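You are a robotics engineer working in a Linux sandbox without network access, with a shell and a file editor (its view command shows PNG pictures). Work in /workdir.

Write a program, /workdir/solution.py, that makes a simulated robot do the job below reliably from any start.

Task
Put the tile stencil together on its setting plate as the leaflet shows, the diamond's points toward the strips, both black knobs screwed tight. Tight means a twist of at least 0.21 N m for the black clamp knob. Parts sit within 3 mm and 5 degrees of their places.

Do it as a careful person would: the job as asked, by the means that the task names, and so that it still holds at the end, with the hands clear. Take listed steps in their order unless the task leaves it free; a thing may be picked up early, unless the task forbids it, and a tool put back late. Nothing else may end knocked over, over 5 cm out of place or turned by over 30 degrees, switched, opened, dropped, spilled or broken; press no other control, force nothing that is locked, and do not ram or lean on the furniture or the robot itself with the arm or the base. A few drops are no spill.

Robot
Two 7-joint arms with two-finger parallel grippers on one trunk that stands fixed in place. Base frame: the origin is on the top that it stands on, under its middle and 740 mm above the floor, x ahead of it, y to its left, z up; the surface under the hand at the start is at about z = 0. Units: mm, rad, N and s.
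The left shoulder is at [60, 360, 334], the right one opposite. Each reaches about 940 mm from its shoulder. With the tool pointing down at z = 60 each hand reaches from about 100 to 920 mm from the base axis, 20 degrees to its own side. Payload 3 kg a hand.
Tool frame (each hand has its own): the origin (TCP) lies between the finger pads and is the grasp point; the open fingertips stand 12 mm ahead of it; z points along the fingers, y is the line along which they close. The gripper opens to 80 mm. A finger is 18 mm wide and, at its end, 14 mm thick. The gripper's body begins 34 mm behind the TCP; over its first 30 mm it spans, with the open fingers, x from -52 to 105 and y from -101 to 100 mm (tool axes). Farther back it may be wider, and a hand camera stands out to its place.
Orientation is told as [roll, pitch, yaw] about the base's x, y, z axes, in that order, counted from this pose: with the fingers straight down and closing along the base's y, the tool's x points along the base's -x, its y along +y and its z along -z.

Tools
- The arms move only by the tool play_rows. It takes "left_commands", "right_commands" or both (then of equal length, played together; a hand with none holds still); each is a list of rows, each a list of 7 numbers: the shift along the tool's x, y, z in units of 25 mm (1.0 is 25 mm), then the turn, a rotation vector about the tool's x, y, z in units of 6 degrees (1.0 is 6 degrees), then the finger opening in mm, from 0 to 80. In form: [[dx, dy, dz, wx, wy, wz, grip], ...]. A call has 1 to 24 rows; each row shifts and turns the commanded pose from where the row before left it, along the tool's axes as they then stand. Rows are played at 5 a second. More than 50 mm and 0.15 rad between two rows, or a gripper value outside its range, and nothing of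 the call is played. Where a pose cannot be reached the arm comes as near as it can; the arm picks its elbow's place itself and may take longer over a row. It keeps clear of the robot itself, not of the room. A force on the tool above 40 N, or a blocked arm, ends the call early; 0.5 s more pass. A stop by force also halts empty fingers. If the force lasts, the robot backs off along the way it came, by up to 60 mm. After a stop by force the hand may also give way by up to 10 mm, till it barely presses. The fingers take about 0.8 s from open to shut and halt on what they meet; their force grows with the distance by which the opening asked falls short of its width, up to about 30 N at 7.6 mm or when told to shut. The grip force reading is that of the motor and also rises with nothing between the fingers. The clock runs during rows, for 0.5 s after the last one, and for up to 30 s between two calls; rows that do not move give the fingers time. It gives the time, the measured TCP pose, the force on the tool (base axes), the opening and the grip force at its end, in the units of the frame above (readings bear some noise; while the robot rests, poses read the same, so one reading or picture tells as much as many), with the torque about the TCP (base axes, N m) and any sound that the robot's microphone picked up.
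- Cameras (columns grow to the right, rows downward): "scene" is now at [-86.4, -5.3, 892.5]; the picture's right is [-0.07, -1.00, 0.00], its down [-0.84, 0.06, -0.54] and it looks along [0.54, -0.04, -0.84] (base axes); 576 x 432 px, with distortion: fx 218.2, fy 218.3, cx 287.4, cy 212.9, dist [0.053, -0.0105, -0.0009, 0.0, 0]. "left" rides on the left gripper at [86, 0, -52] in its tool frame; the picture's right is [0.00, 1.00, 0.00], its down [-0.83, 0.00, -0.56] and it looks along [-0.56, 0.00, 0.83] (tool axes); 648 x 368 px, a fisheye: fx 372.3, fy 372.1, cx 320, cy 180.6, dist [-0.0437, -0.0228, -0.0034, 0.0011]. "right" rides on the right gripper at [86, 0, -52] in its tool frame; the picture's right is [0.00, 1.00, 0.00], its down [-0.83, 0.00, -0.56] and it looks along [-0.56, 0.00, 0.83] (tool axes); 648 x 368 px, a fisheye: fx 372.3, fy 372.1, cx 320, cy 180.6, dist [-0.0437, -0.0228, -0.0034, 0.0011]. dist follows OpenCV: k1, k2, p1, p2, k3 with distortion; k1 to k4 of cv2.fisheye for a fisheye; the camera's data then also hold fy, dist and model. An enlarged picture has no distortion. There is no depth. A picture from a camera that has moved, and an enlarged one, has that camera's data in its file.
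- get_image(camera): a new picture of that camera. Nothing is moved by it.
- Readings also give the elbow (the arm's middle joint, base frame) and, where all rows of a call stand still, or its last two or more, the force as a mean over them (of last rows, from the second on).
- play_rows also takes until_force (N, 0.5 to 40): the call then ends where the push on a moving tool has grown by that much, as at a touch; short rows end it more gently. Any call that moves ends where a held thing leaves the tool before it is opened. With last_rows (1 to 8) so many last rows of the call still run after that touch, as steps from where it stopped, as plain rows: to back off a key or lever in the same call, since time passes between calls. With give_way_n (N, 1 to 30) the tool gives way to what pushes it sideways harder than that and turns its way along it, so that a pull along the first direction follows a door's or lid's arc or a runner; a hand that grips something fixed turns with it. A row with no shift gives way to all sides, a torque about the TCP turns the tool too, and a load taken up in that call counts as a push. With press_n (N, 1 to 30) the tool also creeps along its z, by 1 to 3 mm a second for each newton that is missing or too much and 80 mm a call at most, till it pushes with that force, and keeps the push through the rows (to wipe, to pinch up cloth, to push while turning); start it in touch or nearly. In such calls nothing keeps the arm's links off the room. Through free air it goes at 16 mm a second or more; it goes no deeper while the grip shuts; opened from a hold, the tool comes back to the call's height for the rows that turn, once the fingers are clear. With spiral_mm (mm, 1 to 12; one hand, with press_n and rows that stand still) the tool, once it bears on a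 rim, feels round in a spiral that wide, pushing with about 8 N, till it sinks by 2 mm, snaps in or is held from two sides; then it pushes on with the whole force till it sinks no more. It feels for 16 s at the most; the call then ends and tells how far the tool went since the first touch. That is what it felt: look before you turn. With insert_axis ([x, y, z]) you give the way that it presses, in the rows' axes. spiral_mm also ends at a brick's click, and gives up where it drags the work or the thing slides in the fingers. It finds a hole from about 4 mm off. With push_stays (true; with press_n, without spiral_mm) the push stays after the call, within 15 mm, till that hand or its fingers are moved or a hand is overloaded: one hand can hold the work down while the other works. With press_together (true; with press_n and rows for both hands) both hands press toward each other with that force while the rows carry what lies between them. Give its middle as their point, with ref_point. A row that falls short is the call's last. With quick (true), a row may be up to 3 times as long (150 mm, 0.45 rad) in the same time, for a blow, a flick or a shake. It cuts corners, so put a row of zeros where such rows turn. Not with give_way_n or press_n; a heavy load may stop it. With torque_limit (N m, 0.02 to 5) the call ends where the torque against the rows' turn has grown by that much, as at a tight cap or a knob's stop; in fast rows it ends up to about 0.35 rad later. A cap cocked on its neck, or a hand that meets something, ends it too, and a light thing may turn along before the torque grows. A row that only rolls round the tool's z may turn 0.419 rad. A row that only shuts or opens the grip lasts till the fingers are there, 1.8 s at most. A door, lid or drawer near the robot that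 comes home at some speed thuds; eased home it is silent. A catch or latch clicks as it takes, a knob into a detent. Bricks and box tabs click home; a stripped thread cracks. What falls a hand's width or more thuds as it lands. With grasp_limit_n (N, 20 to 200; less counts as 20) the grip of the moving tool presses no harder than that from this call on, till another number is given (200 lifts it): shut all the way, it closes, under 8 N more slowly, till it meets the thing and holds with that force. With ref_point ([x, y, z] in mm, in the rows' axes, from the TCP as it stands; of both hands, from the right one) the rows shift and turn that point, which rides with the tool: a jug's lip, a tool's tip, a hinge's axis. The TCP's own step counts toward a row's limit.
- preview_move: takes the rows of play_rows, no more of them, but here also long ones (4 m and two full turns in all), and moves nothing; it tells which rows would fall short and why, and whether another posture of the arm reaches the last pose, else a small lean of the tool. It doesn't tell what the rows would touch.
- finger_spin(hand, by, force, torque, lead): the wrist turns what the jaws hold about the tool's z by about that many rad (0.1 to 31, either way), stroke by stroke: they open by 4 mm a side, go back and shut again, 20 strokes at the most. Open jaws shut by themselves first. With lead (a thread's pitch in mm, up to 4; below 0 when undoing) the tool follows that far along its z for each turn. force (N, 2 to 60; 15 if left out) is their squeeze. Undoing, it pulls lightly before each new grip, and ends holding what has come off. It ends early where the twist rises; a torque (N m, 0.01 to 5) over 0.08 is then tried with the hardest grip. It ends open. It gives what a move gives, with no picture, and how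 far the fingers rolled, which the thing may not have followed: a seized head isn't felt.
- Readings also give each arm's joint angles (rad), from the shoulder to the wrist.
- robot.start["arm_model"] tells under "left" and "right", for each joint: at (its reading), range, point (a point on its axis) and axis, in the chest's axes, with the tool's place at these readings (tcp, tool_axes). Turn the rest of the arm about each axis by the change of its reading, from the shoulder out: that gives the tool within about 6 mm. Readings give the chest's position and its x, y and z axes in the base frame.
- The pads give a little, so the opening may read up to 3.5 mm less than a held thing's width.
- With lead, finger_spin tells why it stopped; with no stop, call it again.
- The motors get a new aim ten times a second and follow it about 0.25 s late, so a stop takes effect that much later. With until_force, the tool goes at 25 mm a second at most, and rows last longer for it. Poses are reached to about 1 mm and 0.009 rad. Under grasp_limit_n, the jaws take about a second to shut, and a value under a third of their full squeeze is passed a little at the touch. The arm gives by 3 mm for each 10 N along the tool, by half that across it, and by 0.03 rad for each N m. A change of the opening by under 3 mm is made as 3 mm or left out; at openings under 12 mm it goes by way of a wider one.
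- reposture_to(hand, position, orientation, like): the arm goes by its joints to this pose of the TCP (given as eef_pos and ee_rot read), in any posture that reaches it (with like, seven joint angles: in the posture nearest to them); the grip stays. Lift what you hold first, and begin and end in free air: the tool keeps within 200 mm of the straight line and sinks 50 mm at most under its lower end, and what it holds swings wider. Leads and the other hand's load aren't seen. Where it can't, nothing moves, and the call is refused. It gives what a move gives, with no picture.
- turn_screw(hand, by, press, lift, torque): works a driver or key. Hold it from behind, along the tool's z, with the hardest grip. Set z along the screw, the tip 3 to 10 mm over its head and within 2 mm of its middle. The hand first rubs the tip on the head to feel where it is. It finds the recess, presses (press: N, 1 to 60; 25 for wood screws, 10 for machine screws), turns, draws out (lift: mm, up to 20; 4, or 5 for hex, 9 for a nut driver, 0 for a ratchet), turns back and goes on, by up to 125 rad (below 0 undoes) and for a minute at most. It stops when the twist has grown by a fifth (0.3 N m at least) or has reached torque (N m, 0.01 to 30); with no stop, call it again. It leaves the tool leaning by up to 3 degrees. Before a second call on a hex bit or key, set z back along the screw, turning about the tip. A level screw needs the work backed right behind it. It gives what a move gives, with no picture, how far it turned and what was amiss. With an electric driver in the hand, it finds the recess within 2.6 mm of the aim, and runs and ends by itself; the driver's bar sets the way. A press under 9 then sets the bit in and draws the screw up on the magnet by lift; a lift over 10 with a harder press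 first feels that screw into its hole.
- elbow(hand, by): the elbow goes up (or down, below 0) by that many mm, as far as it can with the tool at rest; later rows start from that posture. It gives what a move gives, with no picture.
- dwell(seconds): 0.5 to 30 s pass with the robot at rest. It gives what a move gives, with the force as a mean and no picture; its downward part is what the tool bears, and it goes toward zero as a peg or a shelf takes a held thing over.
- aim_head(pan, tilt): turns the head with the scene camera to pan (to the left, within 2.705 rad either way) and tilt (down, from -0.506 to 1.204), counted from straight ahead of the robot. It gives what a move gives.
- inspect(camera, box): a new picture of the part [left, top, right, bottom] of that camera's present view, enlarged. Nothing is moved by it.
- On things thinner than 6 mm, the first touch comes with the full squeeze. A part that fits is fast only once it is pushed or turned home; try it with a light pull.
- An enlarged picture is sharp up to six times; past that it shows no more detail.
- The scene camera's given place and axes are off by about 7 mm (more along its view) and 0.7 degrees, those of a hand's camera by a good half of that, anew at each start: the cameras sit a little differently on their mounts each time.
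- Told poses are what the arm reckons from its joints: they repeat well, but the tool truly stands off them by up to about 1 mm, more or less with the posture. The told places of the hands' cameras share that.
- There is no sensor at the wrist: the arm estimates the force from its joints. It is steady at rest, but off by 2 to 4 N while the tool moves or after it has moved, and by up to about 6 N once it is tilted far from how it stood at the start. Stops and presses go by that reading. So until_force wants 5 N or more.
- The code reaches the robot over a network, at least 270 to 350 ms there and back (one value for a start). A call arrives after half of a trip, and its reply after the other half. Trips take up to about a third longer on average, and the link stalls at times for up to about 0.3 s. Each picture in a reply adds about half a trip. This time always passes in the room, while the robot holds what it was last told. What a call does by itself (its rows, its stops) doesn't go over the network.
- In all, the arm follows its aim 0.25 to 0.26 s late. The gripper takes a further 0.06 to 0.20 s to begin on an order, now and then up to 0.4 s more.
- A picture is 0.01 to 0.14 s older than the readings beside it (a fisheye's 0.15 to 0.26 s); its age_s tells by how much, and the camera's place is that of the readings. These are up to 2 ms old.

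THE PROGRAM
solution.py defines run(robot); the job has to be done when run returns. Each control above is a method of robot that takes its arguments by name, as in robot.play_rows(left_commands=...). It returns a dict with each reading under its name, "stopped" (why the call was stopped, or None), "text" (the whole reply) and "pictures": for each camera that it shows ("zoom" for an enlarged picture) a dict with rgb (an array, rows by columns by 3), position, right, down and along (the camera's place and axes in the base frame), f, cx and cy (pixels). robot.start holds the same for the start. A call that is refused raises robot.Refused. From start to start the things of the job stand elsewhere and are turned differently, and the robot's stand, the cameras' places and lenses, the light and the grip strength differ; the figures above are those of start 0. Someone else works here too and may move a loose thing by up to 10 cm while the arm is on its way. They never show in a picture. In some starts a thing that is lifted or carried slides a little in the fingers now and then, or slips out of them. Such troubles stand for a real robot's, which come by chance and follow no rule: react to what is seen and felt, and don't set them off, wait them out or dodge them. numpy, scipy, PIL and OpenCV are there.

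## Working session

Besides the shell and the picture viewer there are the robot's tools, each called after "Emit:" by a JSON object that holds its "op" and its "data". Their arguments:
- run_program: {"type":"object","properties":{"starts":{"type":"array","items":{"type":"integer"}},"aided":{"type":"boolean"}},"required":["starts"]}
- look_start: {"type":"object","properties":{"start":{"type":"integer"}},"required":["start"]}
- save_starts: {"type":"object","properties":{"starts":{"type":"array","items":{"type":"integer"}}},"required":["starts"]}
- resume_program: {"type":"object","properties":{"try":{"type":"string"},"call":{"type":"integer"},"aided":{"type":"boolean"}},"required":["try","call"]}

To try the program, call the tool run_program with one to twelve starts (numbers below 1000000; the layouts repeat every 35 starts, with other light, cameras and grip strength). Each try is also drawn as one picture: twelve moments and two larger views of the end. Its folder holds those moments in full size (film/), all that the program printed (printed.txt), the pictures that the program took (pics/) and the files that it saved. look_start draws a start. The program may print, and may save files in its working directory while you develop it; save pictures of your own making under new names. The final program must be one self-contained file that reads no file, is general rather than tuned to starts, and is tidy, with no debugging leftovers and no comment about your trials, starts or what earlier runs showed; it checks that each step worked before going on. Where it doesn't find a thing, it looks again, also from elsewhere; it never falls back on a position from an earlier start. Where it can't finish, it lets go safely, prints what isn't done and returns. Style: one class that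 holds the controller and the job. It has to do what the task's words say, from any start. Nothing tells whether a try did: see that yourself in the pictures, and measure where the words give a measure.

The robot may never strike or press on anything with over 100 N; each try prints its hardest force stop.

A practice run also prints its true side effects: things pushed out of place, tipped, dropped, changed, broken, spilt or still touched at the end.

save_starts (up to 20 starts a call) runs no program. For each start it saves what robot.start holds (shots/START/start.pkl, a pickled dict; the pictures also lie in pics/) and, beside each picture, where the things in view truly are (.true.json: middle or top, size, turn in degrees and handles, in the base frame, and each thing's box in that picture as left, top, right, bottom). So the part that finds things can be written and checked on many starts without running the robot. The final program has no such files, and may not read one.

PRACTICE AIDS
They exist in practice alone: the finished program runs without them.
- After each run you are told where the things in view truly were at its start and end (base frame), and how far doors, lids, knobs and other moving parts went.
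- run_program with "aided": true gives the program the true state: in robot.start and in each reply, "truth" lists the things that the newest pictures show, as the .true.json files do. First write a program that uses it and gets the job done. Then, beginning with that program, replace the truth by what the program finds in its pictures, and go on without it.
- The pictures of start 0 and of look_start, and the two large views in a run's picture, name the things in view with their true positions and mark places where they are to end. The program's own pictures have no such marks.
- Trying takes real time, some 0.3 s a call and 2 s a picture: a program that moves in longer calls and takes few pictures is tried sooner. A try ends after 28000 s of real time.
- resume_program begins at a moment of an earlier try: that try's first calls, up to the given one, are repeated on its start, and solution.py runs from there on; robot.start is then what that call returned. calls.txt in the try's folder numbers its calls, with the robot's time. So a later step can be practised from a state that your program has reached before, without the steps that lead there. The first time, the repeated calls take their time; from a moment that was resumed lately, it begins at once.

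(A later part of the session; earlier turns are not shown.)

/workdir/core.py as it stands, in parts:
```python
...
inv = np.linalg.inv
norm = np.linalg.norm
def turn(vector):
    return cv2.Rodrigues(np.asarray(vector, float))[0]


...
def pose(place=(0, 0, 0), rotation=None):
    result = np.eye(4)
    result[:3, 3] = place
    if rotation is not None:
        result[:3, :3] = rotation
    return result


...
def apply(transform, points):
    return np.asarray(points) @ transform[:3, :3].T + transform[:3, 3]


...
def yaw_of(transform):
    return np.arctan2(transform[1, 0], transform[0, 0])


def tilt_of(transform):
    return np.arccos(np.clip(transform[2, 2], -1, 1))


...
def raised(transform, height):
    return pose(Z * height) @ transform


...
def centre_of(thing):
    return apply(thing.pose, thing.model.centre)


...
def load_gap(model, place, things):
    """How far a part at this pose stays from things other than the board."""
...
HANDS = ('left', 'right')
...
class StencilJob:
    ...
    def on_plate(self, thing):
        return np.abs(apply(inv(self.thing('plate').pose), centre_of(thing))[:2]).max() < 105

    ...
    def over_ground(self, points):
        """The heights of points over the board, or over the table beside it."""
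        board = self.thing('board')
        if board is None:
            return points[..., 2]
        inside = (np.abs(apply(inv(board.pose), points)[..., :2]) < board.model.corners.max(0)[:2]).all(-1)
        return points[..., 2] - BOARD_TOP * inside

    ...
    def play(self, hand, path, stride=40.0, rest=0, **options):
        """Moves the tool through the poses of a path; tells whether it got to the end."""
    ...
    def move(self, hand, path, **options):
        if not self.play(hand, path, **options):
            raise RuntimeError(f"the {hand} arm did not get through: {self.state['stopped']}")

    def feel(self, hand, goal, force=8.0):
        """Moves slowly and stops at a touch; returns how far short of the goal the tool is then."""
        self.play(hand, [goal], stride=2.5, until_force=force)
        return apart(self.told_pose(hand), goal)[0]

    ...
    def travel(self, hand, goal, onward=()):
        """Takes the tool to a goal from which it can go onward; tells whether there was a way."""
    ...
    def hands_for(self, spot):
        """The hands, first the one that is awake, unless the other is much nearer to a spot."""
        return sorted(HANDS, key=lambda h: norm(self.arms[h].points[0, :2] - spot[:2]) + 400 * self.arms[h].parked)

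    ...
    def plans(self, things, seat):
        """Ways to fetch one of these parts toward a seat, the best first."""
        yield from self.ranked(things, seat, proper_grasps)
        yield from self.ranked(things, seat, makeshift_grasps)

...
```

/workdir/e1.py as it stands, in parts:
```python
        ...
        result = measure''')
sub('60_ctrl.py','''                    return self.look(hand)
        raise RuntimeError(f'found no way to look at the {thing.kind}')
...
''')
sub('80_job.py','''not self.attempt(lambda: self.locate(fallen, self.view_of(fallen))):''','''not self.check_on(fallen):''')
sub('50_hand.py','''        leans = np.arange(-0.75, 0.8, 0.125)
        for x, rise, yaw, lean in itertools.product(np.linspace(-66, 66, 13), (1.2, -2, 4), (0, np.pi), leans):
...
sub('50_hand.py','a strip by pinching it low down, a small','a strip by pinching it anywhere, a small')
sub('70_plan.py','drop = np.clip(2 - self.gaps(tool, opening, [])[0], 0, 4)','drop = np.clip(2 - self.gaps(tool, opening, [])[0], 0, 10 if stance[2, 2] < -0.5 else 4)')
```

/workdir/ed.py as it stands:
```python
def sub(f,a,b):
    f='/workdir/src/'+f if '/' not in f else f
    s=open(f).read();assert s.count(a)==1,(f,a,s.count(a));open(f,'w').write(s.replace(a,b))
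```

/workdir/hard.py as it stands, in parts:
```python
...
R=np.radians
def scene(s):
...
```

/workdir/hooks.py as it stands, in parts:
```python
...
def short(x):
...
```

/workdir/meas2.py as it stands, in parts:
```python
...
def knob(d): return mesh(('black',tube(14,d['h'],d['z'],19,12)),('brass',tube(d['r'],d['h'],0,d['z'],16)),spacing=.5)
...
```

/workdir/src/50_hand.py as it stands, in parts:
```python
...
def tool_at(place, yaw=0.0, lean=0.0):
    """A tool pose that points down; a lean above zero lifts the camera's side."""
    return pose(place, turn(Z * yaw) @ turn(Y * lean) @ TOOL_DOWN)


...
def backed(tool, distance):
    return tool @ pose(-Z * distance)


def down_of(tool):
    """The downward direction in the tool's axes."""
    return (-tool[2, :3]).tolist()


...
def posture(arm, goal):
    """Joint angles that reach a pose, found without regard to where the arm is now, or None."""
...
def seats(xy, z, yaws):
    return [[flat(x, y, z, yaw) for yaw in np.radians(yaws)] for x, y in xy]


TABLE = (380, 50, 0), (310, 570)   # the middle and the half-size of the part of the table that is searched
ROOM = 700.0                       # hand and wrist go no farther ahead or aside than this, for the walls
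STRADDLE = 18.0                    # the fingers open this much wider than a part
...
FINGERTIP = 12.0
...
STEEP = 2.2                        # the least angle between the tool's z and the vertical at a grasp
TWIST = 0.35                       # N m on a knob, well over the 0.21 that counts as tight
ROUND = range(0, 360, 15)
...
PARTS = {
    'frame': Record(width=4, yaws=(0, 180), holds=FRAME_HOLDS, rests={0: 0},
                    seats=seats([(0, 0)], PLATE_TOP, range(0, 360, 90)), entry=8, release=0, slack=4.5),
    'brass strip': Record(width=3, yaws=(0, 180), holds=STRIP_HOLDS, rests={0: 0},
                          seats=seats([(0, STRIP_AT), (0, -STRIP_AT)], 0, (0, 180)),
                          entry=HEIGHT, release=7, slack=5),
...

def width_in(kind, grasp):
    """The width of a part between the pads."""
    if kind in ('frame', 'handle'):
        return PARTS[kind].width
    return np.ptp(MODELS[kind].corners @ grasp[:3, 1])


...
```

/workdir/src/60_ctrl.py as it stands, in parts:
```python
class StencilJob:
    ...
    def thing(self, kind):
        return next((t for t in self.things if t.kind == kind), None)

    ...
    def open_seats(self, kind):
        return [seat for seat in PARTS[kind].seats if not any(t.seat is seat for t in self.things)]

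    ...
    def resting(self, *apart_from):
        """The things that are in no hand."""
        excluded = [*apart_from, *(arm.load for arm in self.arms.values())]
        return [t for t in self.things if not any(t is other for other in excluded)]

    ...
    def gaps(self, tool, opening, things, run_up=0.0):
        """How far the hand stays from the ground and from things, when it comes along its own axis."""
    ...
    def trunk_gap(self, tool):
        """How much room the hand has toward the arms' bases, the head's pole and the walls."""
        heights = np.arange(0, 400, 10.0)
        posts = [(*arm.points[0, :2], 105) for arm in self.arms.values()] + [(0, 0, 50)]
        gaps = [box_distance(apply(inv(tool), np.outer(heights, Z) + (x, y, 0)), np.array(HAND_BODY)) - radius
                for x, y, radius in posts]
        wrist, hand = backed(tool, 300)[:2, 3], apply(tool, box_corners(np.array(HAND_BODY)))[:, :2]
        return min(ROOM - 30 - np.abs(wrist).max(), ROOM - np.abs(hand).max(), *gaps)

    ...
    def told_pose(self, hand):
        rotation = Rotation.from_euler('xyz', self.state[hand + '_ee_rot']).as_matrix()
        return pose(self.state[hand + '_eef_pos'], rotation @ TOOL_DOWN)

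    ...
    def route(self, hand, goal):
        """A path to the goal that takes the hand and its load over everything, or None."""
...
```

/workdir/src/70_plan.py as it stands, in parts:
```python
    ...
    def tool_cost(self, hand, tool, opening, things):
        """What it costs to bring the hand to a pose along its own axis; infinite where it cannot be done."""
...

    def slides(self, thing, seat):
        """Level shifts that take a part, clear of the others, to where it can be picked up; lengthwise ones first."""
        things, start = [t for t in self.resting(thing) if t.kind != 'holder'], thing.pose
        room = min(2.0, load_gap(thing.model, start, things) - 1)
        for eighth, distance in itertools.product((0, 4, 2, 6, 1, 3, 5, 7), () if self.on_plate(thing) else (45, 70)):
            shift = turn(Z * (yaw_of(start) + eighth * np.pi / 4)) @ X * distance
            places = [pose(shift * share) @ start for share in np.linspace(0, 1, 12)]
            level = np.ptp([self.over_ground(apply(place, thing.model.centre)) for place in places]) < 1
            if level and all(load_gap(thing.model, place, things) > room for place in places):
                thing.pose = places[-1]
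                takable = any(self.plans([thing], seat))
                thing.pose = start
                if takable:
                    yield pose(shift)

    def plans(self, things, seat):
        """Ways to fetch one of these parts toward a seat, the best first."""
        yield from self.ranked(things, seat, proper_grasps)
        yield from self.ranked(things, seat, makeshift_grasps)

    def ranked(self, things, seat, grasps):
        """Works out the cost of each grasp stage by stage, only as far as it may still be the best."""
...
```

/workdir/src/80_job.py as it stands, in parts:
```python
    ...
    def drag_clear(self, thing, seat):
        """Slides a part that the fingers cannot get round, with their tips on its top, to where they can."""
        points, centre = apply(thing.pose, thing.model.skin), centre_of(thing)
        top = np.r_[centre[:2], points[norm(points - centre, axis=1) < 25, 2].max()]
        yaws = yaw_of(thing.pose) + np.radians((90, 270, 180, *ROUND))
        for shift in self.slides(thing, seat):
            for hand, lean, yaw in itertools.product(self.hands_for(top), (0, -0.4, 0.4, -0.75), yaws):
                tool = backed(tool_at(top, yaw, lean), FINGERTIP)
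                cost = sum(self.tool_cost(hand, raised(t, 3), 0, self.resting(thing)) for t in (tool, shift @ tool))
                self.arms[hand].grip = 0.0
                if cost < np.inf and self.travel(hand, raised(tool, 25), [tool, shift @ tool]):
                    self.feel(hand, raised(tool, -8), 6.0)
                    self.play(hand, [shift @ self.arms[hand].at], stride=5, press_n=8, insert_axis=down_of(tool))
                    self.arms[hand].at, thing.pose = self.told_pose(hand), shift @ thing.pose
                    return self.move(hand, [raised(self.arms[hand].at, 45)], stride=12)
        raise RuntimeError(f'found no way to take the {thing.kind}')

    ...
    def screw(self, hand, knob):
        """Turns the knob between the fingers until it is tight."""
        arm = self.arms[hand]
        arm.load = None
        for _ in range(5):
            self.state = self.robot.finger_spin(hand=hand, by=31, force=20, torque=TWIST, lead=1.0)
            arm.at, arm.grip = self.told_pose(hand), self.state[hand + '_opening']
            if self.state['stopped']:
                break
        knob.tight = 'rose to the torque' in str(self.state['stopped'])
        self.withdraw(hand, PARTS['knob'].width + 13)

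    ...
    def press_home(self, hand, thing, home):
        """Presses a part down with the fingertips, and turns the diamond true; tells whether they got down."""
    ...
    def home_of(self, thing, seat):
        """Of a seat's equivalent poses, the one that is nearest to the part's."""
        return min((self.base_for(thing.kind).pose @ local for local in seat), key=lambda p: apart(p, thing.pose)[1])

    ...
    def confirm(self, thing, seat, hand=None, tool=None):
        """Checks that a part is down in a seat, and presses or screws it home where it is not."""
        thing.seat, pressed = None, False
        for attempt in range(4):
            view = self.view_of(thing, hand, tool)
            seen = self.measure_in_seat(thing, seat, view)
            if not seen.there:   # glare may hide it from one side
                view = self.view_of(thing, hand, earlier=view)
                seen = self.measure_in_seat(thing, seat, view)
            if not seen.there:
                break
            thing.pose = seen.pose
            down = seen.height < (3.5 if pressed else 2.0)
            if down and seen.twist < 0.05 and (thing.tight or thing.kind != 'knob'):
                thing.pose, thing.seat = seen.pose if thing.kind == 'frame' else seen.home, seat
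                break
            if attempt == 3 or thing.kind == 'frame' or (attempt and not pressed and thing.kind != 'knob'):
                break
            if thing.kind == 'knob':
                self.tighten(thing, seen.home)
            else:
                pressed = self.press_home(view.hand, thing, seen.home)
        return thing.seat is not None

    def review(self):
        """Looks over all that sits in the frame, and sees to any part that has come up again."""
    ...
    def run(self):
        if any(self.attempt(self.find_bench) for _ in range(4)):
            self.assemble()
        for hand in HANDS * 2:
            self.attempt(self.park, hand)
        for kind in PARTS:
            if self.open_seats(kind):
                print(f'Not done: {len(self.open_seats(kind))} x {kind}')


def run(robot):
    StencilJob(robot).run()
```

```bash
cd /workdir && grep -h "finger_spin" runs/0*/log.txt | sed -E 's/^ *[0-9.]+ +# [0-9]+ //' | cut -c1-260 | sed -E 's/-?[0-9]+(\.[0-9]+)?/N/g' | sort | uniq -c | sort -rn | head -14; sed -n 434,490p runs/042_start30/calls.txt | tr '\n' ';'
```

```text
    359 finger_spin None |  [('fingers rolled', N), ('strokes', N)]
    174 finger_spin the twist at the wrist rose to the torque asked for |  [('fingers rolled', N), ('strokes', N)]
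     25 finger_spin None |  [('stops so far', 'N, the hardest at N N'), ('fingers rolled', N), ('strokes', N)]
     19 finger_spin the twist at the wrist rose to the torque asked for |  [('stops so far', 'N, the hardest at N N'), ('fingers rolled', N), ('strokes', N)]
     10 finger_spin None |  [('stops so far', N), ('fingers rolled', N), ('strokes', N)]
      7 finger_spin the force on the tool passed its limit at N N (the readings are from after the stop); the commanded pose is n |  [('stops so far', 'N, the hardest at N N'), ('fingers rolled', N), ('strokes', N)]
      5 finger_spin the twist at the wrist rose to the torque asked for |  [('stops so far', N), ('fingers rolled', N), ('strokes', N)]
      4 finger_spin None |  [('hardest press of base, trunk or arm so far', 'N N'), ('stops so far', 'N, the hardest at N N'), ('fingers rolled', N), ('strokes', N)]
      2 finger_spin the twist at the wrist rose to the torque asked for |  [('hardest press of base, trunk or arm so far', 'N N'), ('stops so far', 'N, the hardest at N N'), ('fingers rolled', N), ('strokes', N)]
      1 finger_spin the grip shut on nothing |  [('fingers rolled', N), ('strokes', N)]
434 768.6 s play_rows;435 768.9 s get_image;436 771.1 s play_rows;437 835.1 s finger_spin;438 897.4 s finger_spin;439 963.1 s finger_spin;440 964.5 s play_rows;441 966.4 s play_rows;442 966.7 s preview_move;443 970.1 s play_rows;444 970.5 s get_image;445 971.1 s preview_move;446 975.5 s play_rows;447 975.9 s get_image;448 976.5 s preview_move;449 980.6 s play_rows;450 982.9 s reposture_to;451 986.2 s reposture_to;452 989.4 s reposture_to;453 992.1 s reposture_to;454 992.5 s preview_move;455 998.1 s play_rows;456 1001.0 s play_rows;457 1002.3 s elbow;458 1005.2 s play_rows;459 1020.6 s finger_spin;460 1022.0 s play_rows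;461 1024.1 s play_rows;462 1024.4 s preview_move;463 1030.2 s play_rows;464 1032.7 s play_rows;465 1035.6 s reposture_to;466 1038.9 s reposture_to;467 1042.2 s reposture_to;468 1045.1 s reposture_to;469 1045.4 s preview_move;470 1048.2 s play_rows;471 1048.6 s get_image;472 1049.2 s preview_move;473 1053.7 s play_rows;474 1054.0 s get_image;475 1054.6 s preview_move;476 1058.7 s play_rows;477 1061.5 s reposture_to;478 1064.7 s reposture_to;479 1068.0 s reposture_to;480 1070.7 s reposture_to;481 1071.1 s preview_move;482 1076.7 s play_rows;483 1079.6 s play_rows;484 1080.8 s elbow;485 1083.7 s play_rows;486 1105.2 s finger_spin;487 1107.0 s play_rows;488 1108.8 s play_rows;489 1109.2 s preview_move;490 1114.8 s play_rows;
```

```bash
cd /workdir && grep -n "def new_thing" -A5 src/*.py && cat > p1.py <<'EOF'
from ed import sub
sub('50_hand.py',"ROOM = 700.0                       # hand and wrist go no farther ahead or aside than this, for the walls",
"ROOM = np.array([700.0, 790.0])    # hand and wrist go no farther ahead or aside than this, for the walls")
sub('60_ctrl.py',"return min(ROOM - 30 - np.abs(wrist).max(), ROOM - np.abs(hand).max(), *gaps)",
"return min((ROOM - 30 - np.abs(wrist)).min(), (ROOM - np.abs(hand)).min(), *gaps)")
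sub('50_hand.py',"TWIST = 0.35                       # N m on a knob, well over the 0.21 that counts as tight",
"TWISTS = 0.35, 0.3, 0.26           # N m on a knob, all well over the 0.21 that counts as tight")
sub('80_job.py','''        """Turns the knob between the fingers until it is tight."""
        arm = self.arms[hand]
        arm.load = None
        for _ in range(5):
            self.state = self.robot.finger_spin(hand=hand, by=31, force=20, torque=TWIST, lead=1.0)
            arm.at, arm.grip = self.told_pose(hand), self.state[hand + '_opening']
            if self.state['stopped']:
                break
        knob.tight = 'rose to the torque' in str(self.state['stopped'])
''','''        """Turns the knob between the fingers until it is tight. If they cannot give one twist, the next is tried."""
        arm, twists = self.arms[hand], TWISTS
        arm.load = None
        for _ in range(6):
            self.state = self.robot.finger_spin(hand=hand, by=31, force=20, torque=twists[0], lead=1.0)
            arm.at, arm.grip = self.told_pose(hand), self.state[hand + '_opening']
            stop = self.state['stopped'] or ''
            knob.tight, twists = 'rose to the torque' in stop, twists[bool(stop):]
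            if knob.tight or not twists or 'passed its limit' in stop or 'shut on nothing' in stop:
                break
''')
sub('80_job.py',"        thing.seat, pressed = None, False\n","        thing.seat, pressed, times_down = None, False, 0\n")
sub('80_job.py',"""            if down and seen.twist < 0.05""","""            times_down += down
            if down and seen.twist < 0.05""")
sub('80_job.py',"""                pressed = self.press_home(view.hand, thing, seen.home)
        return thing.seat is not None""","""                pressed = self.press_home(view.hand, thing, seen.home)
        if thing.kind == 'knob' and (thing.tight or times_down > 1):   # on its thread, it would lift the frame with it
            thing.pose, thing.seat = self.home_of(thing, seat), seat
        return thing.seat is not None""")
sub('80_job.py',"""                print(f'Not done: {len(self.open_seats(kind))} x {kind}')
""","""                print(f'Not done: {len(self.open_seats(kind))} x {kind}')
        if any(t.kind == 'knob' and t.seat and not t.tight for t in self.things):
            print('Not done: a knob is on its stud, but was not felt to be tight')
""")
sub('50_hand.py','''def width_in(kind, grasp):''','''def corner_grasps(thing):
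    """Ways to pick a small part up in a cramped place: from a slant, by its top, with the pads' lower corners."""
    if thing.model.radius < 30:
        top = np.r_[centre_of(thing)[:2], apply(thing.pose, thing.model.corners)[:, 2].max()]
        level = min(thing.pose[:3, :2].T, key=lambda axis: abs(axis[2]))
        yaws = np.arctan2(level[1], level[0]) + np.radians(PARTS[thing.kind].yaws)
        leans, beyond = np.radians(range(28, 47, 2)), (0, 4, 8, 11) if thing.kind == 'diamond' else (3, 6)
        for depth, outward, yaw, lean in itertools.product((11, 8.5, 6), beyond, yaws, np.r_[leans, -leans]):
            corner = tool_at(top + turn(Z * yaw) @ (outward * np.sign(lean), 0, -depth), yaw, lean)
            yield inv(thing.pose) @ corner @ pose((9 * np.sign(lean), 0, -FINGERTIP)), outward / 3 - depth


def width_in(kind, grasp):''')
sub('70_plan.py','''        yield from self.ranked(things, seat, proper_grasps)
        yield from self.ranked(things, seat, makeshift_grasps)
''','''        for grasps in (proper_grasps, makeshift_grasps, corner_grasps):
            yield from self.ranked(things, seat, grasps)
''')
EOF
python3 p1.py && ./build.sh && export OMP_NUM_THREADS=1 OPENBLAS_NUM_THREADS=1 && cat > h4.py <<'EOF'
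from hard import *
for s in (28,32):
    j=scene(s);th=j.thing('diamond');t=time.time()
    g,c=next(corner_grasps(th));T=th.pose@g;print('sanity',short(T),T[:3,2],apply(T,np.array([(9,0,12),(-9,0,12)])),centre_of(th))
    for gr in (makeshift_grasps,corner_grasps):
      for p in itertools.islice(j.ranked([th],PARTS['diamond'].seats[-1],gr),4):
        j.arms[p.hand].grip=49
        print(s,gr.__name__,p.hand,short(p.tool),'room',round(j.trunk_gap(p.tool),1),np.round(j.gaps(p.tool,49,j.resting(),45),1),np.round(apply(p.tool,np.array([(9,0,12),(-9,0,12)])),0).tolist(),posture(j.arms[p.hand],p.tool),j.route(p.hand,backed(p.tool,45)) is not None,round(time.time()-t,1),flush=True)
EOF
timeout 200 python3 h4.py
```

```text
src/40_find.py:114:def new_thing(kind, place):
src/40_find.py-115-    return Record(kind=kind, model=MODELS[kind], pose=place, seat=None, tight=False)
src/40_find.py-116-
src/40_find.py-117-
src/40_find.py-118-def centre_of(thing):
src/40_find.py-119-    return apply(thing.pose, thing.model.centre)
sanity (168.7,-337.1,25.8 y-177.0 t152.0) [-0.47 -0.02 -0.88] [[ 155.13 -337.83   19.45]
 [ 171.   -337.     11.  ]] [ 171. -337.   11.]
sanity (164.5,-391.3,34.8 y-78.0 t152.0) [ 0.1  -0.46 -0.88] [[ 167.3  -404.55   28.45]
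 [ 164.   -389.     20.  ]] [ 164.  -389.    15.5]
```

```bash
cd /workdir && export OMP_NUM_THREADS=1 OPENBLAS_NUM_THREADS=1 && cat > h5.py <<'EOF'
from hard import *
for s in (28,32):
    j=scene(s);th=j.thing('diamond');t=time.time()
    print(s,[short(p) for p in itertools.islice(j.plans([th],PARTS['diamond'].seats[-1]),3)],time.time()-t)
    rows=[]
    for g,c in corner_grasps(th):
        T=th.pose@g
        room=j.trunk_gap(T);gp=j.gaps(T,49,j.resting(),45)
        rows.append((min(room,*gp),room,gp,T))
    rows.sort(key=lambda r:-r[0])
    for m,room,gp,T in rows[:8]:
        print(short(T),round(room,1),np.round(gp,1),[posture(j.arms[h],T) for h in HANDS])
EOF
timeout 200 python3 h5.py
```

```text
28 [] 3.5922651290893555
(181.8,-336.4,31.0 y3.0 t144.0) 1.8 [ 2.9 -0.4] [array([ 1.18,  1.03,  0.12,  1.29,  0.58,  1.08, -2.18]), None]
(179.3,-336.6,31.0 y3.0 t142.0) 1.6 [-0.6  0.5] [array([ 1.18,  1.04,  0.12,  1.28,  0.6 ,  1.11, -2.19]), None]
(182.3,-336.4,31.0 y3.0 t142.0) 4.6 [-0.6 -0.9] [array([ 1.17,  1.04,  0.12,  1.27,  0.6 ,  1.11, -2.19]), None]
(181.2,-336.5,28.5 y3.0 t146.0) -1.0 [ 4. -1.] [array([ 1.2 ,  1.02,  0.11,  1.31,  0.56,  1.06, -2.16]), None]
(181.2,-336.5,31.0 y3.0 t146.0) -1.0 [ 6.5 -0.2] [array([ 1.2 ,  1.02,  0.11,  1.31,  0.56,  1.06, -2.16]), None]
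(178.8,-336.6,28.5 y3.0 t144.0) -1.2 [0.4 0.1] [array([ 1.19,  1.03,  0.12,  1.29,  0.58,  1.08, -2.18]), None]
(181.8,-336.4,28.5 y3.0 t144.0) 1.8 [ 0.4 -1.2] [array([ 1.18,  1.03,  0.12,  1.29,  0.58,  1.08, -2.18]), None]
(178.8,-336.6,31.0 y3.0 t144.0) -1.2 [2.9 1.1] [array([ 1.19,  1.03,  0.12,  1.3 ,  0.58,  1.08, -2.18]), None]
32 [] 4.1642937660217285
(176.1,-386.4,39.9 y12.0 t138.0) -0.7 [1.3 6. ] [array([ 1.18,  1.16,  0.15,  1.06,  0.66,  1.12, -2.04]), None]
(176.1,-386.4,37.4 y12.0 t138.0) -0.6 [-1.2  3.5] [array([ 1.18,  1.17,  0.15,  1.05,  0.66,  1.12, -2.04]), None]
(173.6,-386.9,39.9 y12.0 t136.0) -0.8 [-2.6  6. ] [array([ 1.17,  1.18,  0.16,  1.04,  0.69,  1.14, -2.06]), None]
(176.6,-386.3,39.9 y12.0 t136.0) 2.1 [-2.6  6. ] [array([ 1.17,  1.18,  0.16,  1.04,  0.69,  1.15, -2.06]), None]
(175.6,-386.5,37.5 y12.0 t140.0) -3.3 [2.3 3.5] [array([ 1.19,  1.16,  0.14,  1.07,  0.64,  1.1 , -2.03]), None]
(175.6,-386.5,40.0 y12.0 t140.0) -3.4 [4.8 6. ] [array([ 1.19,  1.15,  0.14,  1.07,  0.64,  1.1 , -2.03]), None]
(175.6,-386.5,35.0 y12.0 t140.0) -3.4 [-0.2  1. ] [array([ 1.19,  1.16,  0.14,  1.06,  0.64,  1.1 , -2.03]), None]
(173.1,-387.1,37.4 y12.0 t138.0) -3.4 [-1.2  3.5] [array([ 1.18,  1.17,  0.15,  1.06,  0.67,  1.12, -2.04]), None]
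```

```bash
cd /workdir && export OMP_NUM_THREADS=1 OPENBLAS_NUM_THREADS=1 && grep -n "'diamond'" src/20_models.py && cat > p2.py <<'EOF'
from ed import sub
sub('50_hand.py','''def width_in(kind, grasp):''','''def touches(thing):
    """Poses in which the tips of the shut fingers rest on a part's top, the most upright ones first."""
    points, centre = apply(thing.pose, thing.model.skin), centre_of(thing)
    top = np.r_[centre[:2], points[norm(points - centre, axis=1) < 25, 2].max()]
    yaws = yaw_of(thing.pose) + np.radians((90, 270, 180, *ROUND))
    slants = [(0, 0), (-0.4, 6), (0.4, 6), *itertools.product((-0.6, -0.65, -0.7, -0.75, -0.8), (4, 7, 10))]
    for (lean, outward), yaw in itertools.product(slants, yaws):
        corner = tool_at(top + turn(Z * yaw) @ X * outward * np.sign(lean), yaw, lean)
        yield corner @ pose((9 * np.sign(lean), 0, -FINGERTIP))


def width_in(kind, grasp):''')
sub('80_job.py','''        points, centre = apply(thing.pose, thing.model.skin), centre_of(thing)
        top = np.r_[centre[:2], points[norm(points - centre, axis=1) < 25, 2].max()]
        yaws = yaw_of(thing.pose) + np.radians((90, 270, 180, *ROUND))
        for shift in self.slides(thing, seat):
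            for hand, lean, yaw in itertools.product(self.hands_for(top), (0, -0.4, 0.4, -0.75), yaws):
                tool = backed(tool_at(top, yaw, lean), FINGERTIP)
                cost = sum(self.tool_cost(hand, raised(t, 3), 0, self.resting(thing)) for t in (tool, shift @ tool))
                self.arms[hand].grip = 0.0
                if cost < np.inf and self.travel(hand, raised(tool, 25), [tool, shift @ tool]):
                    self.feel(hand, raised(tool, -8), 6.0)
                    self.play(hand, [shift @ self.arms[hand].at], stride=5, press_n=8, insert_axis=down_of(tool))
                    self.arms[hand].at, thing.pose = self.told_pose(hand), shift @ thing.pose
                    return self.move(hand, [raised(self.arms[hand].at, 45)], stride=12)
''','''        for hand, tool, shift in itertools.islice(self.drags(thing, seat), 30):
            self.arms[hand].grip = 0.0
            if self.travel(hand, raised(tool, 25), [tool, shift @ tool]):
                self.feel(hand, raised(tool, -8), 6.0)
                self.play(hand, [shift @ self.arms[hand].at], stride=5, press_n=8, insert_axis=down_of(tool))
                self.arms[hand].at, thing.pose = self.told_pose(hand), shift @ thing.pose
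                return self.move(hand, [raised(self.arms[hand].at, 45)], stride=12)
''')
sub('70_plan.py','''    def slides(self, thing, seat):
        """Level shifts that take a part, clear of the others, to where it can be picked up; lengthwise ones first."""
        things, start = [t for t in self.resting(thing) if t.kind != 'holder'], thing.pose
        room = min(2.0, load_gap(thing.model, start, things) - 1)
        for eighth, distance in itertools.product((0, 4, 2, 6, 1, 3, 5, 7), () if self.on_plate(thing) else (45, 70)):
            shift = turn(Z * (yaw_of(start) + eighth * np.pi / 4)) @ X * distance
            places = [pose(shift * share) @ start for share in np.linspace(0, 1, 12)]
            level = np.ptp([self.over_ground(apply(place, thing.model.centre)) for place in places]) < 1
            if level and all(load_gap(thing.model, place, things) > room for place in places):
                thing.pose = places[-1]
                takable = any(self.plans([thing], seat))
                thing.pose = start
                if takable:
                    yield pose(shift)
''','''    def slides(self, thing):
        """Level shifts that keep a part clear of the others, lengthwise ones first."""
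        things, start = [t for t in self.resting(thing) if t.kind != 'holder'], thing.pose
        room = min(2.0, load_gap(thing.model, start, things) - 1)
        bearings = sorted(ROUND, key=lambda bearing: (bearing % 45 > 0, bearing % 90 > 0, bearing % 180 > 0))
        for bearing, distance in itertools.product(bearings, () if self.on_plate(thing) else (50, 75, 105)):
            shift = turn(Z * (yaw_of(start) + np.radians(bearing))) @ X * distance
            places = [pose(shift * share) @ start for share in np.linspace(0, 1, 12)]
            level = np.ptp([self.over_ground(apply(place, thing.model.centre)) for place in places]) < 1
            if level and all(load_gap(thing.model, place, things) > room for place in places):
                yield shift

    def is_takable(self, thing, seat, place):
        start, thing.pose = thing.pose, place
        takable = any(any(self.ranked([thing], seat, grasps)) for grasps in (proper_grasps, makeshift_grasps))
        thing.pose = start
        return takable

    def drags(self, thing, seat):
        """Ways to slide a part to where it can be picked up: the hand, its pose on the part, and the shift."""
        def cost(hand, tool):
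            if self.trunk_gap(tool) < 1.5:
                return np.inf
            return self.tool_cost(hand, raised(tool, 1), 0, self.resting(thing)) + 6 * (np.pi - tilt_of(tool))

        starts = [(cost(hand, tool), hand, tool) for hand in self.hands_for(centre_of(thing)) for tool in touches(thing)]
        starts = sorted((start for start in starts if start[0] < np.inf), key=lambda start: start[0])[:60]
        for shift in self.slides(thing):
            ways = ((hand, tool, pose(shift)) for _, hand, tool in starts
                    if all(cost(hand, pose(shift * share) @ tool) < np.inf for share in (1, 0.7, 0.4, 0.2)))
            ways = list(itertools.islice(ways, 4))
            if ways and self.is_takable(thing, seat, pose(shift) @ thing.pose):
                yield from ways
''')
EOF
python3 p2.py && ./build.sh && cat > h6.py <<'EOF'
from hard import *
for s in map(int,sys.argv[1:]):
    j=scene(s);th=j.thing('diamond' if s in (28,32) else 'brass strip');t=time.time()
    for h,T,sh in itertools.islice(j.drags(th,PARTS[th.kind].seats[-1]),0,12,2):
        j.arms[h].grip=0
        print(s,h,short(T),sh[:2,3].round(),'room',round(j.trunk_gap(T),1),np.round(j.gaps(T,0,j.resting(th),45),1),posture(j.arms[h],T),j.route(h,raised(T,25)) is not None,round(time.time()-t,1),flush=True)
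    print('done',time.time()-t)
EOF
(timeout 100 python3 h6.py 28 26 > o1.txt &  timeout 100 python3 h6.py 32 > o2.txt; wait); cat o1.txt o2.txt
```

```text
72:    'diamond': mesh(('copper', tube(15.5 * 2 ** 0.5, 12.55 * 2 ** 0.5, 0, HEIGHT, 4, np.pi / 4)), spacing=1.5),
28 left (181.1,-336.5,37.0 y3.0 t142.8) [-3. 50.] room 2.5 [ 6.7 11.9] [ 1.18  1.02  0.12  1.29  0.59  1.11 -2.19] True 1.0
28 left (180.6,-333.9,37.0 y18.0 t142.8) [-3. 50.] room 3.2 [6.7 4.6] [ 1.15  0.93  0.17  1.48  0.7   0.87 -2.08] True 1.0
28 left (181.1,-336.5,37.0 y3.0 t142.8) [-4. 75.] room 2.5 [ 6.7 11.9] [ 1.18  1.02  0.12  1.29  0.59  1.11 -2.19] True 1.6
28 left (181.1,-336.5,37.0 y3.0 t142.8) [ -5. 105.] room 2.5 [ 6.7 11.9] [ 1.18  1.02  0.12  1.29  0.59  1.11 -2.19] True 2.9
28 left (180.6,-333.9,37.0 y18.0 t142.8) [ -5. 105.] room 3.2 [6.7 4.6] [ 1.15  0.93  0.17  1.48  0.7   0.87 -2.08] True 2.9
28 left (181.1,-336.5,37.0 y3.0 t142.8) [  3. -50.] room 2.5 [ 6.7 11.9] [ 1.18  1.02  0.12  1.29  0.59  1.11 -2.19] True 5.7
done 5.733071565628052
26 left (205.7,422.7,49.0 y45.0 t139.9) [ 0. 50.] room 37.3 [13.7  5.7] [-0.55  0.09  0.02  2.98  0.24  0.77 -3.11] True 1.8
26 left (203.5,420.5,49.0 y45.0 t139.9) [ 0. 50.] room 34.4 [13.7  3.8] [-0.54  0.09  0.02  2.99  0.24  0.76 -3.11] True 1.8
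26 left (205.7,422.7,49.0 y45.0 t139.9) [ 0. 75.] room 37.3 [13.7  5.7] [-0.55  0.09  0.02  2.98  0.24  0.77 -3.11] True 2.4
26 left (203.5,420.5,49.0 y45.0 t139.9) [ 0. 75.] room 34.4 [13.7  3.8] [-0.54  0.09  0.02  2.99  0.24  0.76 -3.11] True 2.4
26 left (205.7,422.7,49.0 y45.0 t139.9) [  0. 105.] room 37.3 [13.7  5.7] [-0.55  0.09  0.02  2.98  0.24  0.77 -3.11] True 3.1
26 left (203.5,420.5,49.0 y45.0 t139.9) [  0. 105.] room 34.4 [13.7  3.8] [-0.54  0.09  0.02  2.99  0.24  0.76 -3.11] True 3.1
done 3.1335299015045166
done 0.5860795974731445
```

```bash
cd /workdir && export OMP_NUM_THREADS=1 OPENBLAS_NUM_THREADS=1 && cat > h7.py <<'EOF'
from hard import *
j=scene(32);th=j.thing('diamond')
rows=[]
for T in touches(th):
    room=j.trunk_gap(T);gp=j.gaps(T,0,j.resting(th),45)
    rows.append((min(room,*gp),room,gp,T))
rows.sort(key=lambda r:-r[0])
for m,room,gp,T in rows[:6]:
    print(short(T),round(room,1),np.round(gp,1),[j.tool_cost(h,raised(T,1),0,j.resting(th)) for h in HANDS])
print(load_gap(th.model,th.pose,j.resting(th)))
for s in j.slides(th): print(s.round(),round(norm(centre_of(th)[:2]+s[:2]-(60,-360))),end='; ')
print(j.thing('board').model.corners.max(0))
EOF
timeout 100 python3 h7.py; grep -n "def load_gap" -A14 src/*.py; cat runs/042_start32/printed.txt | cut -c1-200 | uniq -c
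```

```text
(174.3,-395.7,45.8 y-33.0 t134.2) 6.9 [11.6 14.8] [inf, inf]
(175.0,-392.6,45.9 y-18.0 t137.0) 6.6 [5.6 5.6] [inf, inf]
(175.6,-389.6,45.9 y-3.0 t137.0) 4.3 [ 5.6 11. ] [inf, inf]
(171.8,-394.1,45.8 y-33.0 t134.2) 3.9 [11.6 13.4] [inf, inf]
(172.2,-391.7,45.9 y-18.0 t137.0) 3.6 [5.6 5.9] [inf, inf]
(173.7,-395.3,45.9 y-33.0 t137.0) 2.8 [16. 16.] [inf, inf]
19.653089316798177
[-10.  49.   0.] 96; [-16.  73.   0.] 99; [-22. 103.   0.] 110; [-49. -10.   0.] 68; [-73. -16.   0.] 54; [-103.  -22.    0.] 51; [-42.  27.   0.] 62; [-63.  41.   0.] 43; [-88.  57.   0.] 32; [-27. -42.   0.] 105; [-41. -63.   0.] 112; [-57. -88.   0.] 126; [-23.  45.   0.] 83; [-34.  67.   0.] 80; [-48.  94.   0.] 86; [-33.  37.   0.] 71; [-50.  56.   0.] 60; [-70.  78.   0.] 60; [-48.  15.   0.] 58; [-71.  23.   0.] 33; [-100.   32.    0.] 5; [-50.   3.   0.] 60; [-75.   4.   0.] 38; [-105.    5.    0.] 24; [-45. -23.   0.] 79; [-67. -34.   0.] 73; [-94. -48.   0.] 77; [-37. -33.   0.] 91; [-56. -50.   0.] 93; [-78. -70.   0.] 103; [-15. -48.   0.] 117; [-23. -71.   0.] 129; [ -32. -100.    0.] 147; [15. 48.  0.] 121; [23. 71.  0.] 134; [ 3. 50.  0.] 109; [ 4. 75.  0.] 117; [  5. 105.   0.] 133; [165. 420.  12.]
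src/40_find.py:127:def load_gap(model, place, things):
src/40_find.py-128-    """How far a part at this pose stays from things other than the board."""
src/40_find.py-129-    centre = apply(place, model.centre)
src/40_find.py-130-    clouds = [apply(t.pose, t.model.cloud) for t in things
src/40_find.py-131-              if t.kind != 'board' and norm(centre_of(t) - centre) < t.model.radius + model.radius + 50]
src/40_find.py-132-    if not clouds:
src/40_find.py-133-        return 50.0
src/40_find.py-134-    tree = cKDTree(np.concatenate(clouds), balanced_tree=False)
src/40_find.py-135-    return min(50.0, tree.query(apply(place, thinned(model.cloud, 200)), distance_upper_bound=50)[0].min())
src/40_find.py-136-
src/40_find.py-137-
src/40_find.py-138-def propose(kind, view, known, middle, span, floors):
src/40_find.py-139-    """Rough poses of a kind of thing that cover patches of its colour, the best first."""
src/40_find.py-140-    model = MODELS[kind]
src/40_find.py-141-    paint = np.max([image for name, image in colours_of(view).items() if np.mean(model.skin_colour == name) > 0.15], 0)
      1 Setback: the left arm did not get through: stopped in row 19 (left hand): the arm was blocked (arm near the other arm); the commanded pose is now the measured one
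     15 Setback: found no way to take the diamond
      1 Not done: 1 x diamond
      1 Not done: 1 x handle
      1 Not done: 2 x knob
```

```bash
cd /workdir && export OMP_NUM_THREADS=1 OPENBLAS_NUM_THREADS=1 && cat > h7.py <<'EOF'
from hard import *
j=scene(32);th=j.thing('diamond')
print(j.arms['right'].limits.T, j.arms['right'].points.round(), j.arms['right'].tool[:3,3].round())
rows=[]
for T in touches(th):
    room=j.trunk_gap(T);gp=j.gaps(T,0,j.resting(th),45)
    if min(room,*gp)>0: rows.append((min(room,*gp),room,gp,T))
rows.sort(key=lambda r:-r[0])
for m,room,gp,T in rows:
    print(short(T),round(room,1),np.round(gp,1),[(posture(j.arms[h],T),posture(j.arms[h],backed(T,70)) is not None) for h in HANDS])
print('camera up')
for lean in (55,58,61,65,70):
  for yaw in (-33,-18,-3,12,27):
   for out in (0,5,10):
    for dep in (0,10):
     T=tool_at(np.r_[164,-389,31-dep]+turn(Z*R(yaw))@X*out,R(yaw),R(lean))@pose((9,0,-12))
     room=j.trunk_gap(T);gp=j.gaps(T,49*(dep>0),j.resting(th),45)
     q=[posture(j.arms[h],T) for h in HANDS]
     if min(room,*gp)>0 and any(x is not None for x in q): print(lean,yaw,out,dep,round(room,1),np.round(gp,1),q,[posture(j.arms[h],backed(T,70)) is not None for h in HANDS])
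EOF
timeout 100 python3 h7.py
```

```text
[[-2.86 -1.73 -2.86  0.1  -2.86 -0.58 -3.65]
 [ 2.86  1.73  2.86  3.04  2.86  3.12  2.08]] [[  60. -360.  334.]
 [  60. -360.  334.]
 [ 117. -348.  645.]
 [ 194. -322.  630.]
 [ 554. -203.  530.]
 [ 554. -203.  530.]
 [ 638. -175.  423.]] [ 638. -175.  323.]
(174.3,-395.7,45.8 y-33.0 t134.2) 6.9 [11.6 14.8] [(None, False), (array([-0.43,  0.13,  0.01,  3.01,  0.16,  0.8 , -3.14]), True)]
(175.0,-392.6,45.9 y-18.0 t137.0) 6.6 [5.6 5.6] [(None, False), (None, True)]
(175.6,-389.6,45.9 y-3.0 t137.0) 4.3 [ 5.6 11. ] [(None, False), (None, True)]
(171.8,-394.1,45.8 y-33.0 t134.2) 3.9 [11.6 13.4] [(None, False), (None, True)]
(172.2,-391.7,45.9 y-18.0 t137.0) 3.6 [5.6 5.9] [(None, False), (None, True)]
(173.7,-395.3,45.9 y-33.0 t137.0) 2.8 [16. 16.] [(None, False), (None, True)]
(174.3,-392.4,46.0 y-18.0 t139.9) 2.4 [10.7 10.7] [(None, False), (None, True)]
(172.3,-398.2,45.8 y-48.0 t134.2) 2.1 [11.6 16. ] [(None, False), (None, True)]
(172.6,-389.4,45.9 y-3.0 t137.0) 1.3 [ 5.6 10.9] [(None, False), (None, True)]
(169.3,-392.5,45.8 y-33.0 t134.2) 1.0 [11.6 11.9] [(None, False), (None, True)]
(169.3,-390.7,45.9 y-18.0 t137.0) 0.6 [5.6 5.7] [(None, False), (None, True)]
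(174.8,-389.6,46.0 y-3.0 t139.9) 0.1 [10.7 14.8] [(array([ 1.23,  1.44,  0.1 ,  0.5 ,  0.54,  1.5 , -2.06]), False), (None, True)]
camera up
55 -18 10 0 3.4 [15.9 16. ] [None, array([-0.3 ,  0.25,  0.  ,  2.89,  0.02,  0.96,  0.  ])] [False, True]
55 -18 10 10 3.4 [5.9 6.2] [None, array([-0.3 ,  0.29,  0.  ,  2.88,  0.02,  0.93, -0.  ])] [False, True]
55 -3 10 0 1.2 [15.9 16. ] [None, array([-0.14,  0.25, -0.01,  2.89, -0.09,  0.96, -0.  ])] [False, True]
55 -3 10 10 1.2 [5.9 4.7] [None, array([-0.14,  0.29, -0.01,  2.88, -0.1 ,  0.93,  0.  ])] [False, True]
58 -33 5 0 1.1 [12.2 12.3] [None, array([-0.46,  0.28,  0.01,  2.87,  0.13,  1.  ,  0.  ])] [False, True]
58 -33 5 10 1.1 [2.2 2.7] [None, array([-0.46,  0.33,  0.01,  2.86,  0.13,  0.97, -0.  ])] [False, True]
58 -33 10 0 6.0 [12.2 12.2] [None, array([-0.46,  0.29,  0.01,  2.86,  0.13,  1.01,  0.  ])] [False, True]
58 -33 10 10 6.0 [2.2 2.3] [None, array([-0.46,  0.33,  0.01,  2.85,  0.13,  0.98, -0.  ])] [False, True]
58 -18 5 0 4.5 [12.2 12.4] [None, array([-0.3 ,  0.28,  0.  ,  2.87,  0.02,  1.  ,  0.  ])] [False, True]
58 -18 5 10 4.5 [2.2 3.1] [None, array([-0.3 ,  0.33,  0.  ,  2.85,  0.02,  0.97, -0.  ])] [False, True]
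58 -18 10 0 9.5 [12.2 12.4] [None, array([-0.3 ,  0.29,  0.  ,  2.85,  0.02,  1.01,  0.  ])] [False, True]
58 -18 10 10 9.5 [2.2 3. ] [None, array([-0.3 ,  0.33,  0.  ,  2.84,  0.02,  0.98, -0.  ])] [False, True]
58 -3 5 0 2.3 [12.2 16. ] [None, array([-0.14,  0.28, -0.01,  2.87, -0.09,  1.  , -0.  ])] [False, True]
58 -3 5 10 2.3 [2.2 7.1] [None, array([-0.14,  0.33, -0.01,  2.86, -0.1 ,  0.97,  0.  ])] [False, True]
58 -3 10 0 7.3 [12.2 15.8] [None, array([-0.14,  0.29, -0.01,  2.85, -0.09,  1.01, -0.  ])] [False, True]
58 -3 10 10 7.3 [2.2 4.5] [None, array([-0.14,  0.33, -0.01,  2.84, -0.09,  0.98, -0.  ])] [False, True]
58 12 10 0 3.2 [12.2 16. ] [array([1.12, 1.29, 0.16, 0.9 , 0.87, 1.33, 1.01]), array([ 0.02,  0.28, -0.02,  2.87, -0.2 ,  1.  , -0.  ])] [True, True]
58 12 10 10 3.2 [2.2 2. ] [array([1.12, 1.32, 0.16, 0.87, 0.86, 1.33, 1.01]), array([ 0.02,  0.33, -0.02,  2.86, -0.21,  0.97,  0.  ])] [True, True]
61 -33 0 0 2.2 [8.5 8.6] [None, array([-0.46,  0.32,  0.01,  2.85,  0.13,  1.04,  0.  ])] [False, True]
61 -33 5 0 7.1 [8.5 8.8] [None, array([-0.46,  0.32,  0.01,  2.84,  0.12,  1.05,  0.  ])] [False, True]
61 -33 10 0 12.1 [8.5 8.6] [None, array([-0.46,  0.33,  0.01,  2.82,  0.12,  1.06,  0.  ])] [False, True]
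61 -18 0 0 5.6 [8.5 8.7] [None, array([-0.3 ,  0.32,  0.  ,  2.84,  0.02,  1.04,  0.  ])] [False, True]
61 -18 5 0 10.6 [8.5 8.8] [None, array([-0.3 ,  0.33,  0.  ,  2.83,  0.02,  1.05,  0.  ])] [False, True]
61 -18 10 0 15.6 [8.5 8.8] [None, array([-0.3 ,  0.33,  0.  ,  2.81,  0.02,  1.06,  0.  ])] [False, True]
61 -3 0 0 3.5 [ 8.5 13.6] [None, array([-0.14,  0.32, -0.01,  2.85, -0.09,  1.04, -0.  ])] [False, True]
61 -3 5 0 8.5 [ 8.5 13.4] [None, array([-0.13,  0.32, -0.01,  2.83, -0.09,  1.05, -0.  ])] [False, True]
61 -3 10 0 13.4 [ 8.5 13.2] [None, array([-0.13,  0.33, -0.01,  2.82, -0.09,  1.06, -0.  ])] [False, True]
61 12 5 0 4.2 [ 8.5 16. ] [array([1.12, 1.32, 0.17, 0.86, 0.9 , 1.36, 1.  ]), array([ 0.03,  0.32, -0.02,  2.85, -0.2 ,  1.04, -0.  ])] [True, True]
61 12 10 0 9.0 [ 8.5 16. ] [array([1.11, 1.32, 0.17, 0.85, 0.9 , 1.37, 1.  ]), array([ 0.03,  0.32, -0.02,  2.83, -0.19,  1.05, -0.  ])] [True, True]
61 27 10 0 4.0 [ 8.5 16. ] [array([1.06, 1.11, 0.24, 1.26, 1.06, 1.03, 0.93]), array([ 0.2 ,  0.32, -0.03,  2.86, -0.3 ,  1.03,  0.  ])] [True, True]
65 -33 0 0 10.2 [3.7 3.7] [None, array([-0.47,  0.37,  0.01,  2.8 ,  0.12,  1.1 ,  0.  ])] [False, True]
65 -33 5 0 15.2 [3.7 3.9] [None, array([-0.47,  0.38,  0.01,  2.79,  0.12,  1.11,  0.  ])] [False, True]
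65 -33 10 0 20.1 [3.7 4.2] [None, array([-0.47,  0.38,  0.01,  2.77,  0.11,  1.12,  0.  ])] [False, True]
65 -18 0 0 13.8 [3.7 3.8] [None, array([-0.3 ,  0.38,  0.  ,  2.79,  0.02,  1.11,  0.  ])] [False, True]
65 -18 5 0 18.8 [3.7 3.9] [None, array([-0.3 ,  0.38,  0.  ,  2.78,  0.02,  1.12,  0.  ])] [False, True]
65 -18 10 0 23.8 [3.7 3.9] [None, array([-0.3 ,  0.38,  0.  ,  2.76,  0.02,  1.13,  0.  ])] [False, True]
65 -3 0 0 11.6 [ 3.7 11.1] [None, array([-0.13,  0.38, -0.01,  2.8 , -0.09,  1.11, -0.  ])] [False, True]
65 -3 5 0 16.6 [ 3.7 10.9] [None, array([-0.13,  0.38, -0.01,  2.78, -0.08,  1.12, -0.  ])] [False, True]
65 -3 10 0 21.6 [ 3.7 10.7] [None, array([-0.13,  0.38, -0.01,  2.77, -0.08,  1.13, -0.  ])] [False, True]
65 12 0 0 7.2 [ 3.7 16. ] [array([1.11, 1.36, 0.18, 0.81, 0.94, 1.41, 1.  ]), array([ 0.03,  0.37, -0.02,  2.81, -0.19,  1.09,  0.  ])] [True, True]
65 12 5 0 12.0 [ 3.7 16. ] [array([1.1 , 1.37, 0.18, 0.8 , 0.94, 1.42, 1.  ]), array([ 0.04,  0.37, -0.02,  2.8 , -0.19,  1.1 , -0.  ])] [True, True]
65 12 10 0 16.8 [ 3.7 16. ] [array([1.1 , 1.38, 0.18, 0.78, 0.93, 1.43, 1.  ]), array([ 0.04,  0.38, -0.02,  2.78, -0.18,  1.11, -0.  ])] [True, True]
65 27 0 0 2.5 [ 3.7 16. ] [array([1.06, 1.14, 0.25, 1.23, 1.11, 1.07, 0.9 ]), array([ 0.2 ,  0.36, -0.03,  2.84, -0.3 ,  1.07,  0.01])] [True, True]
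65 27 5 0 6.7 [ 3.7 16. ] [array([1.05, 1.14, 0.25, 1.24, 1.11, 1.08, 0.9 ]), array([ 0.21,  0.37, -0.03,  2.83, -0.29,  1.08,  0.01])] [True, True]
65 27 10 0 11.0 [ 3.7 16. ] [array([1.04, 1.14, 0.25, 1.24, 1.1 , 1.08, 0.9 ]), array([ 0.21,  0.37, -0.03,  2.81, -0.28,  1.09,  0.  ])] [True, True]
```

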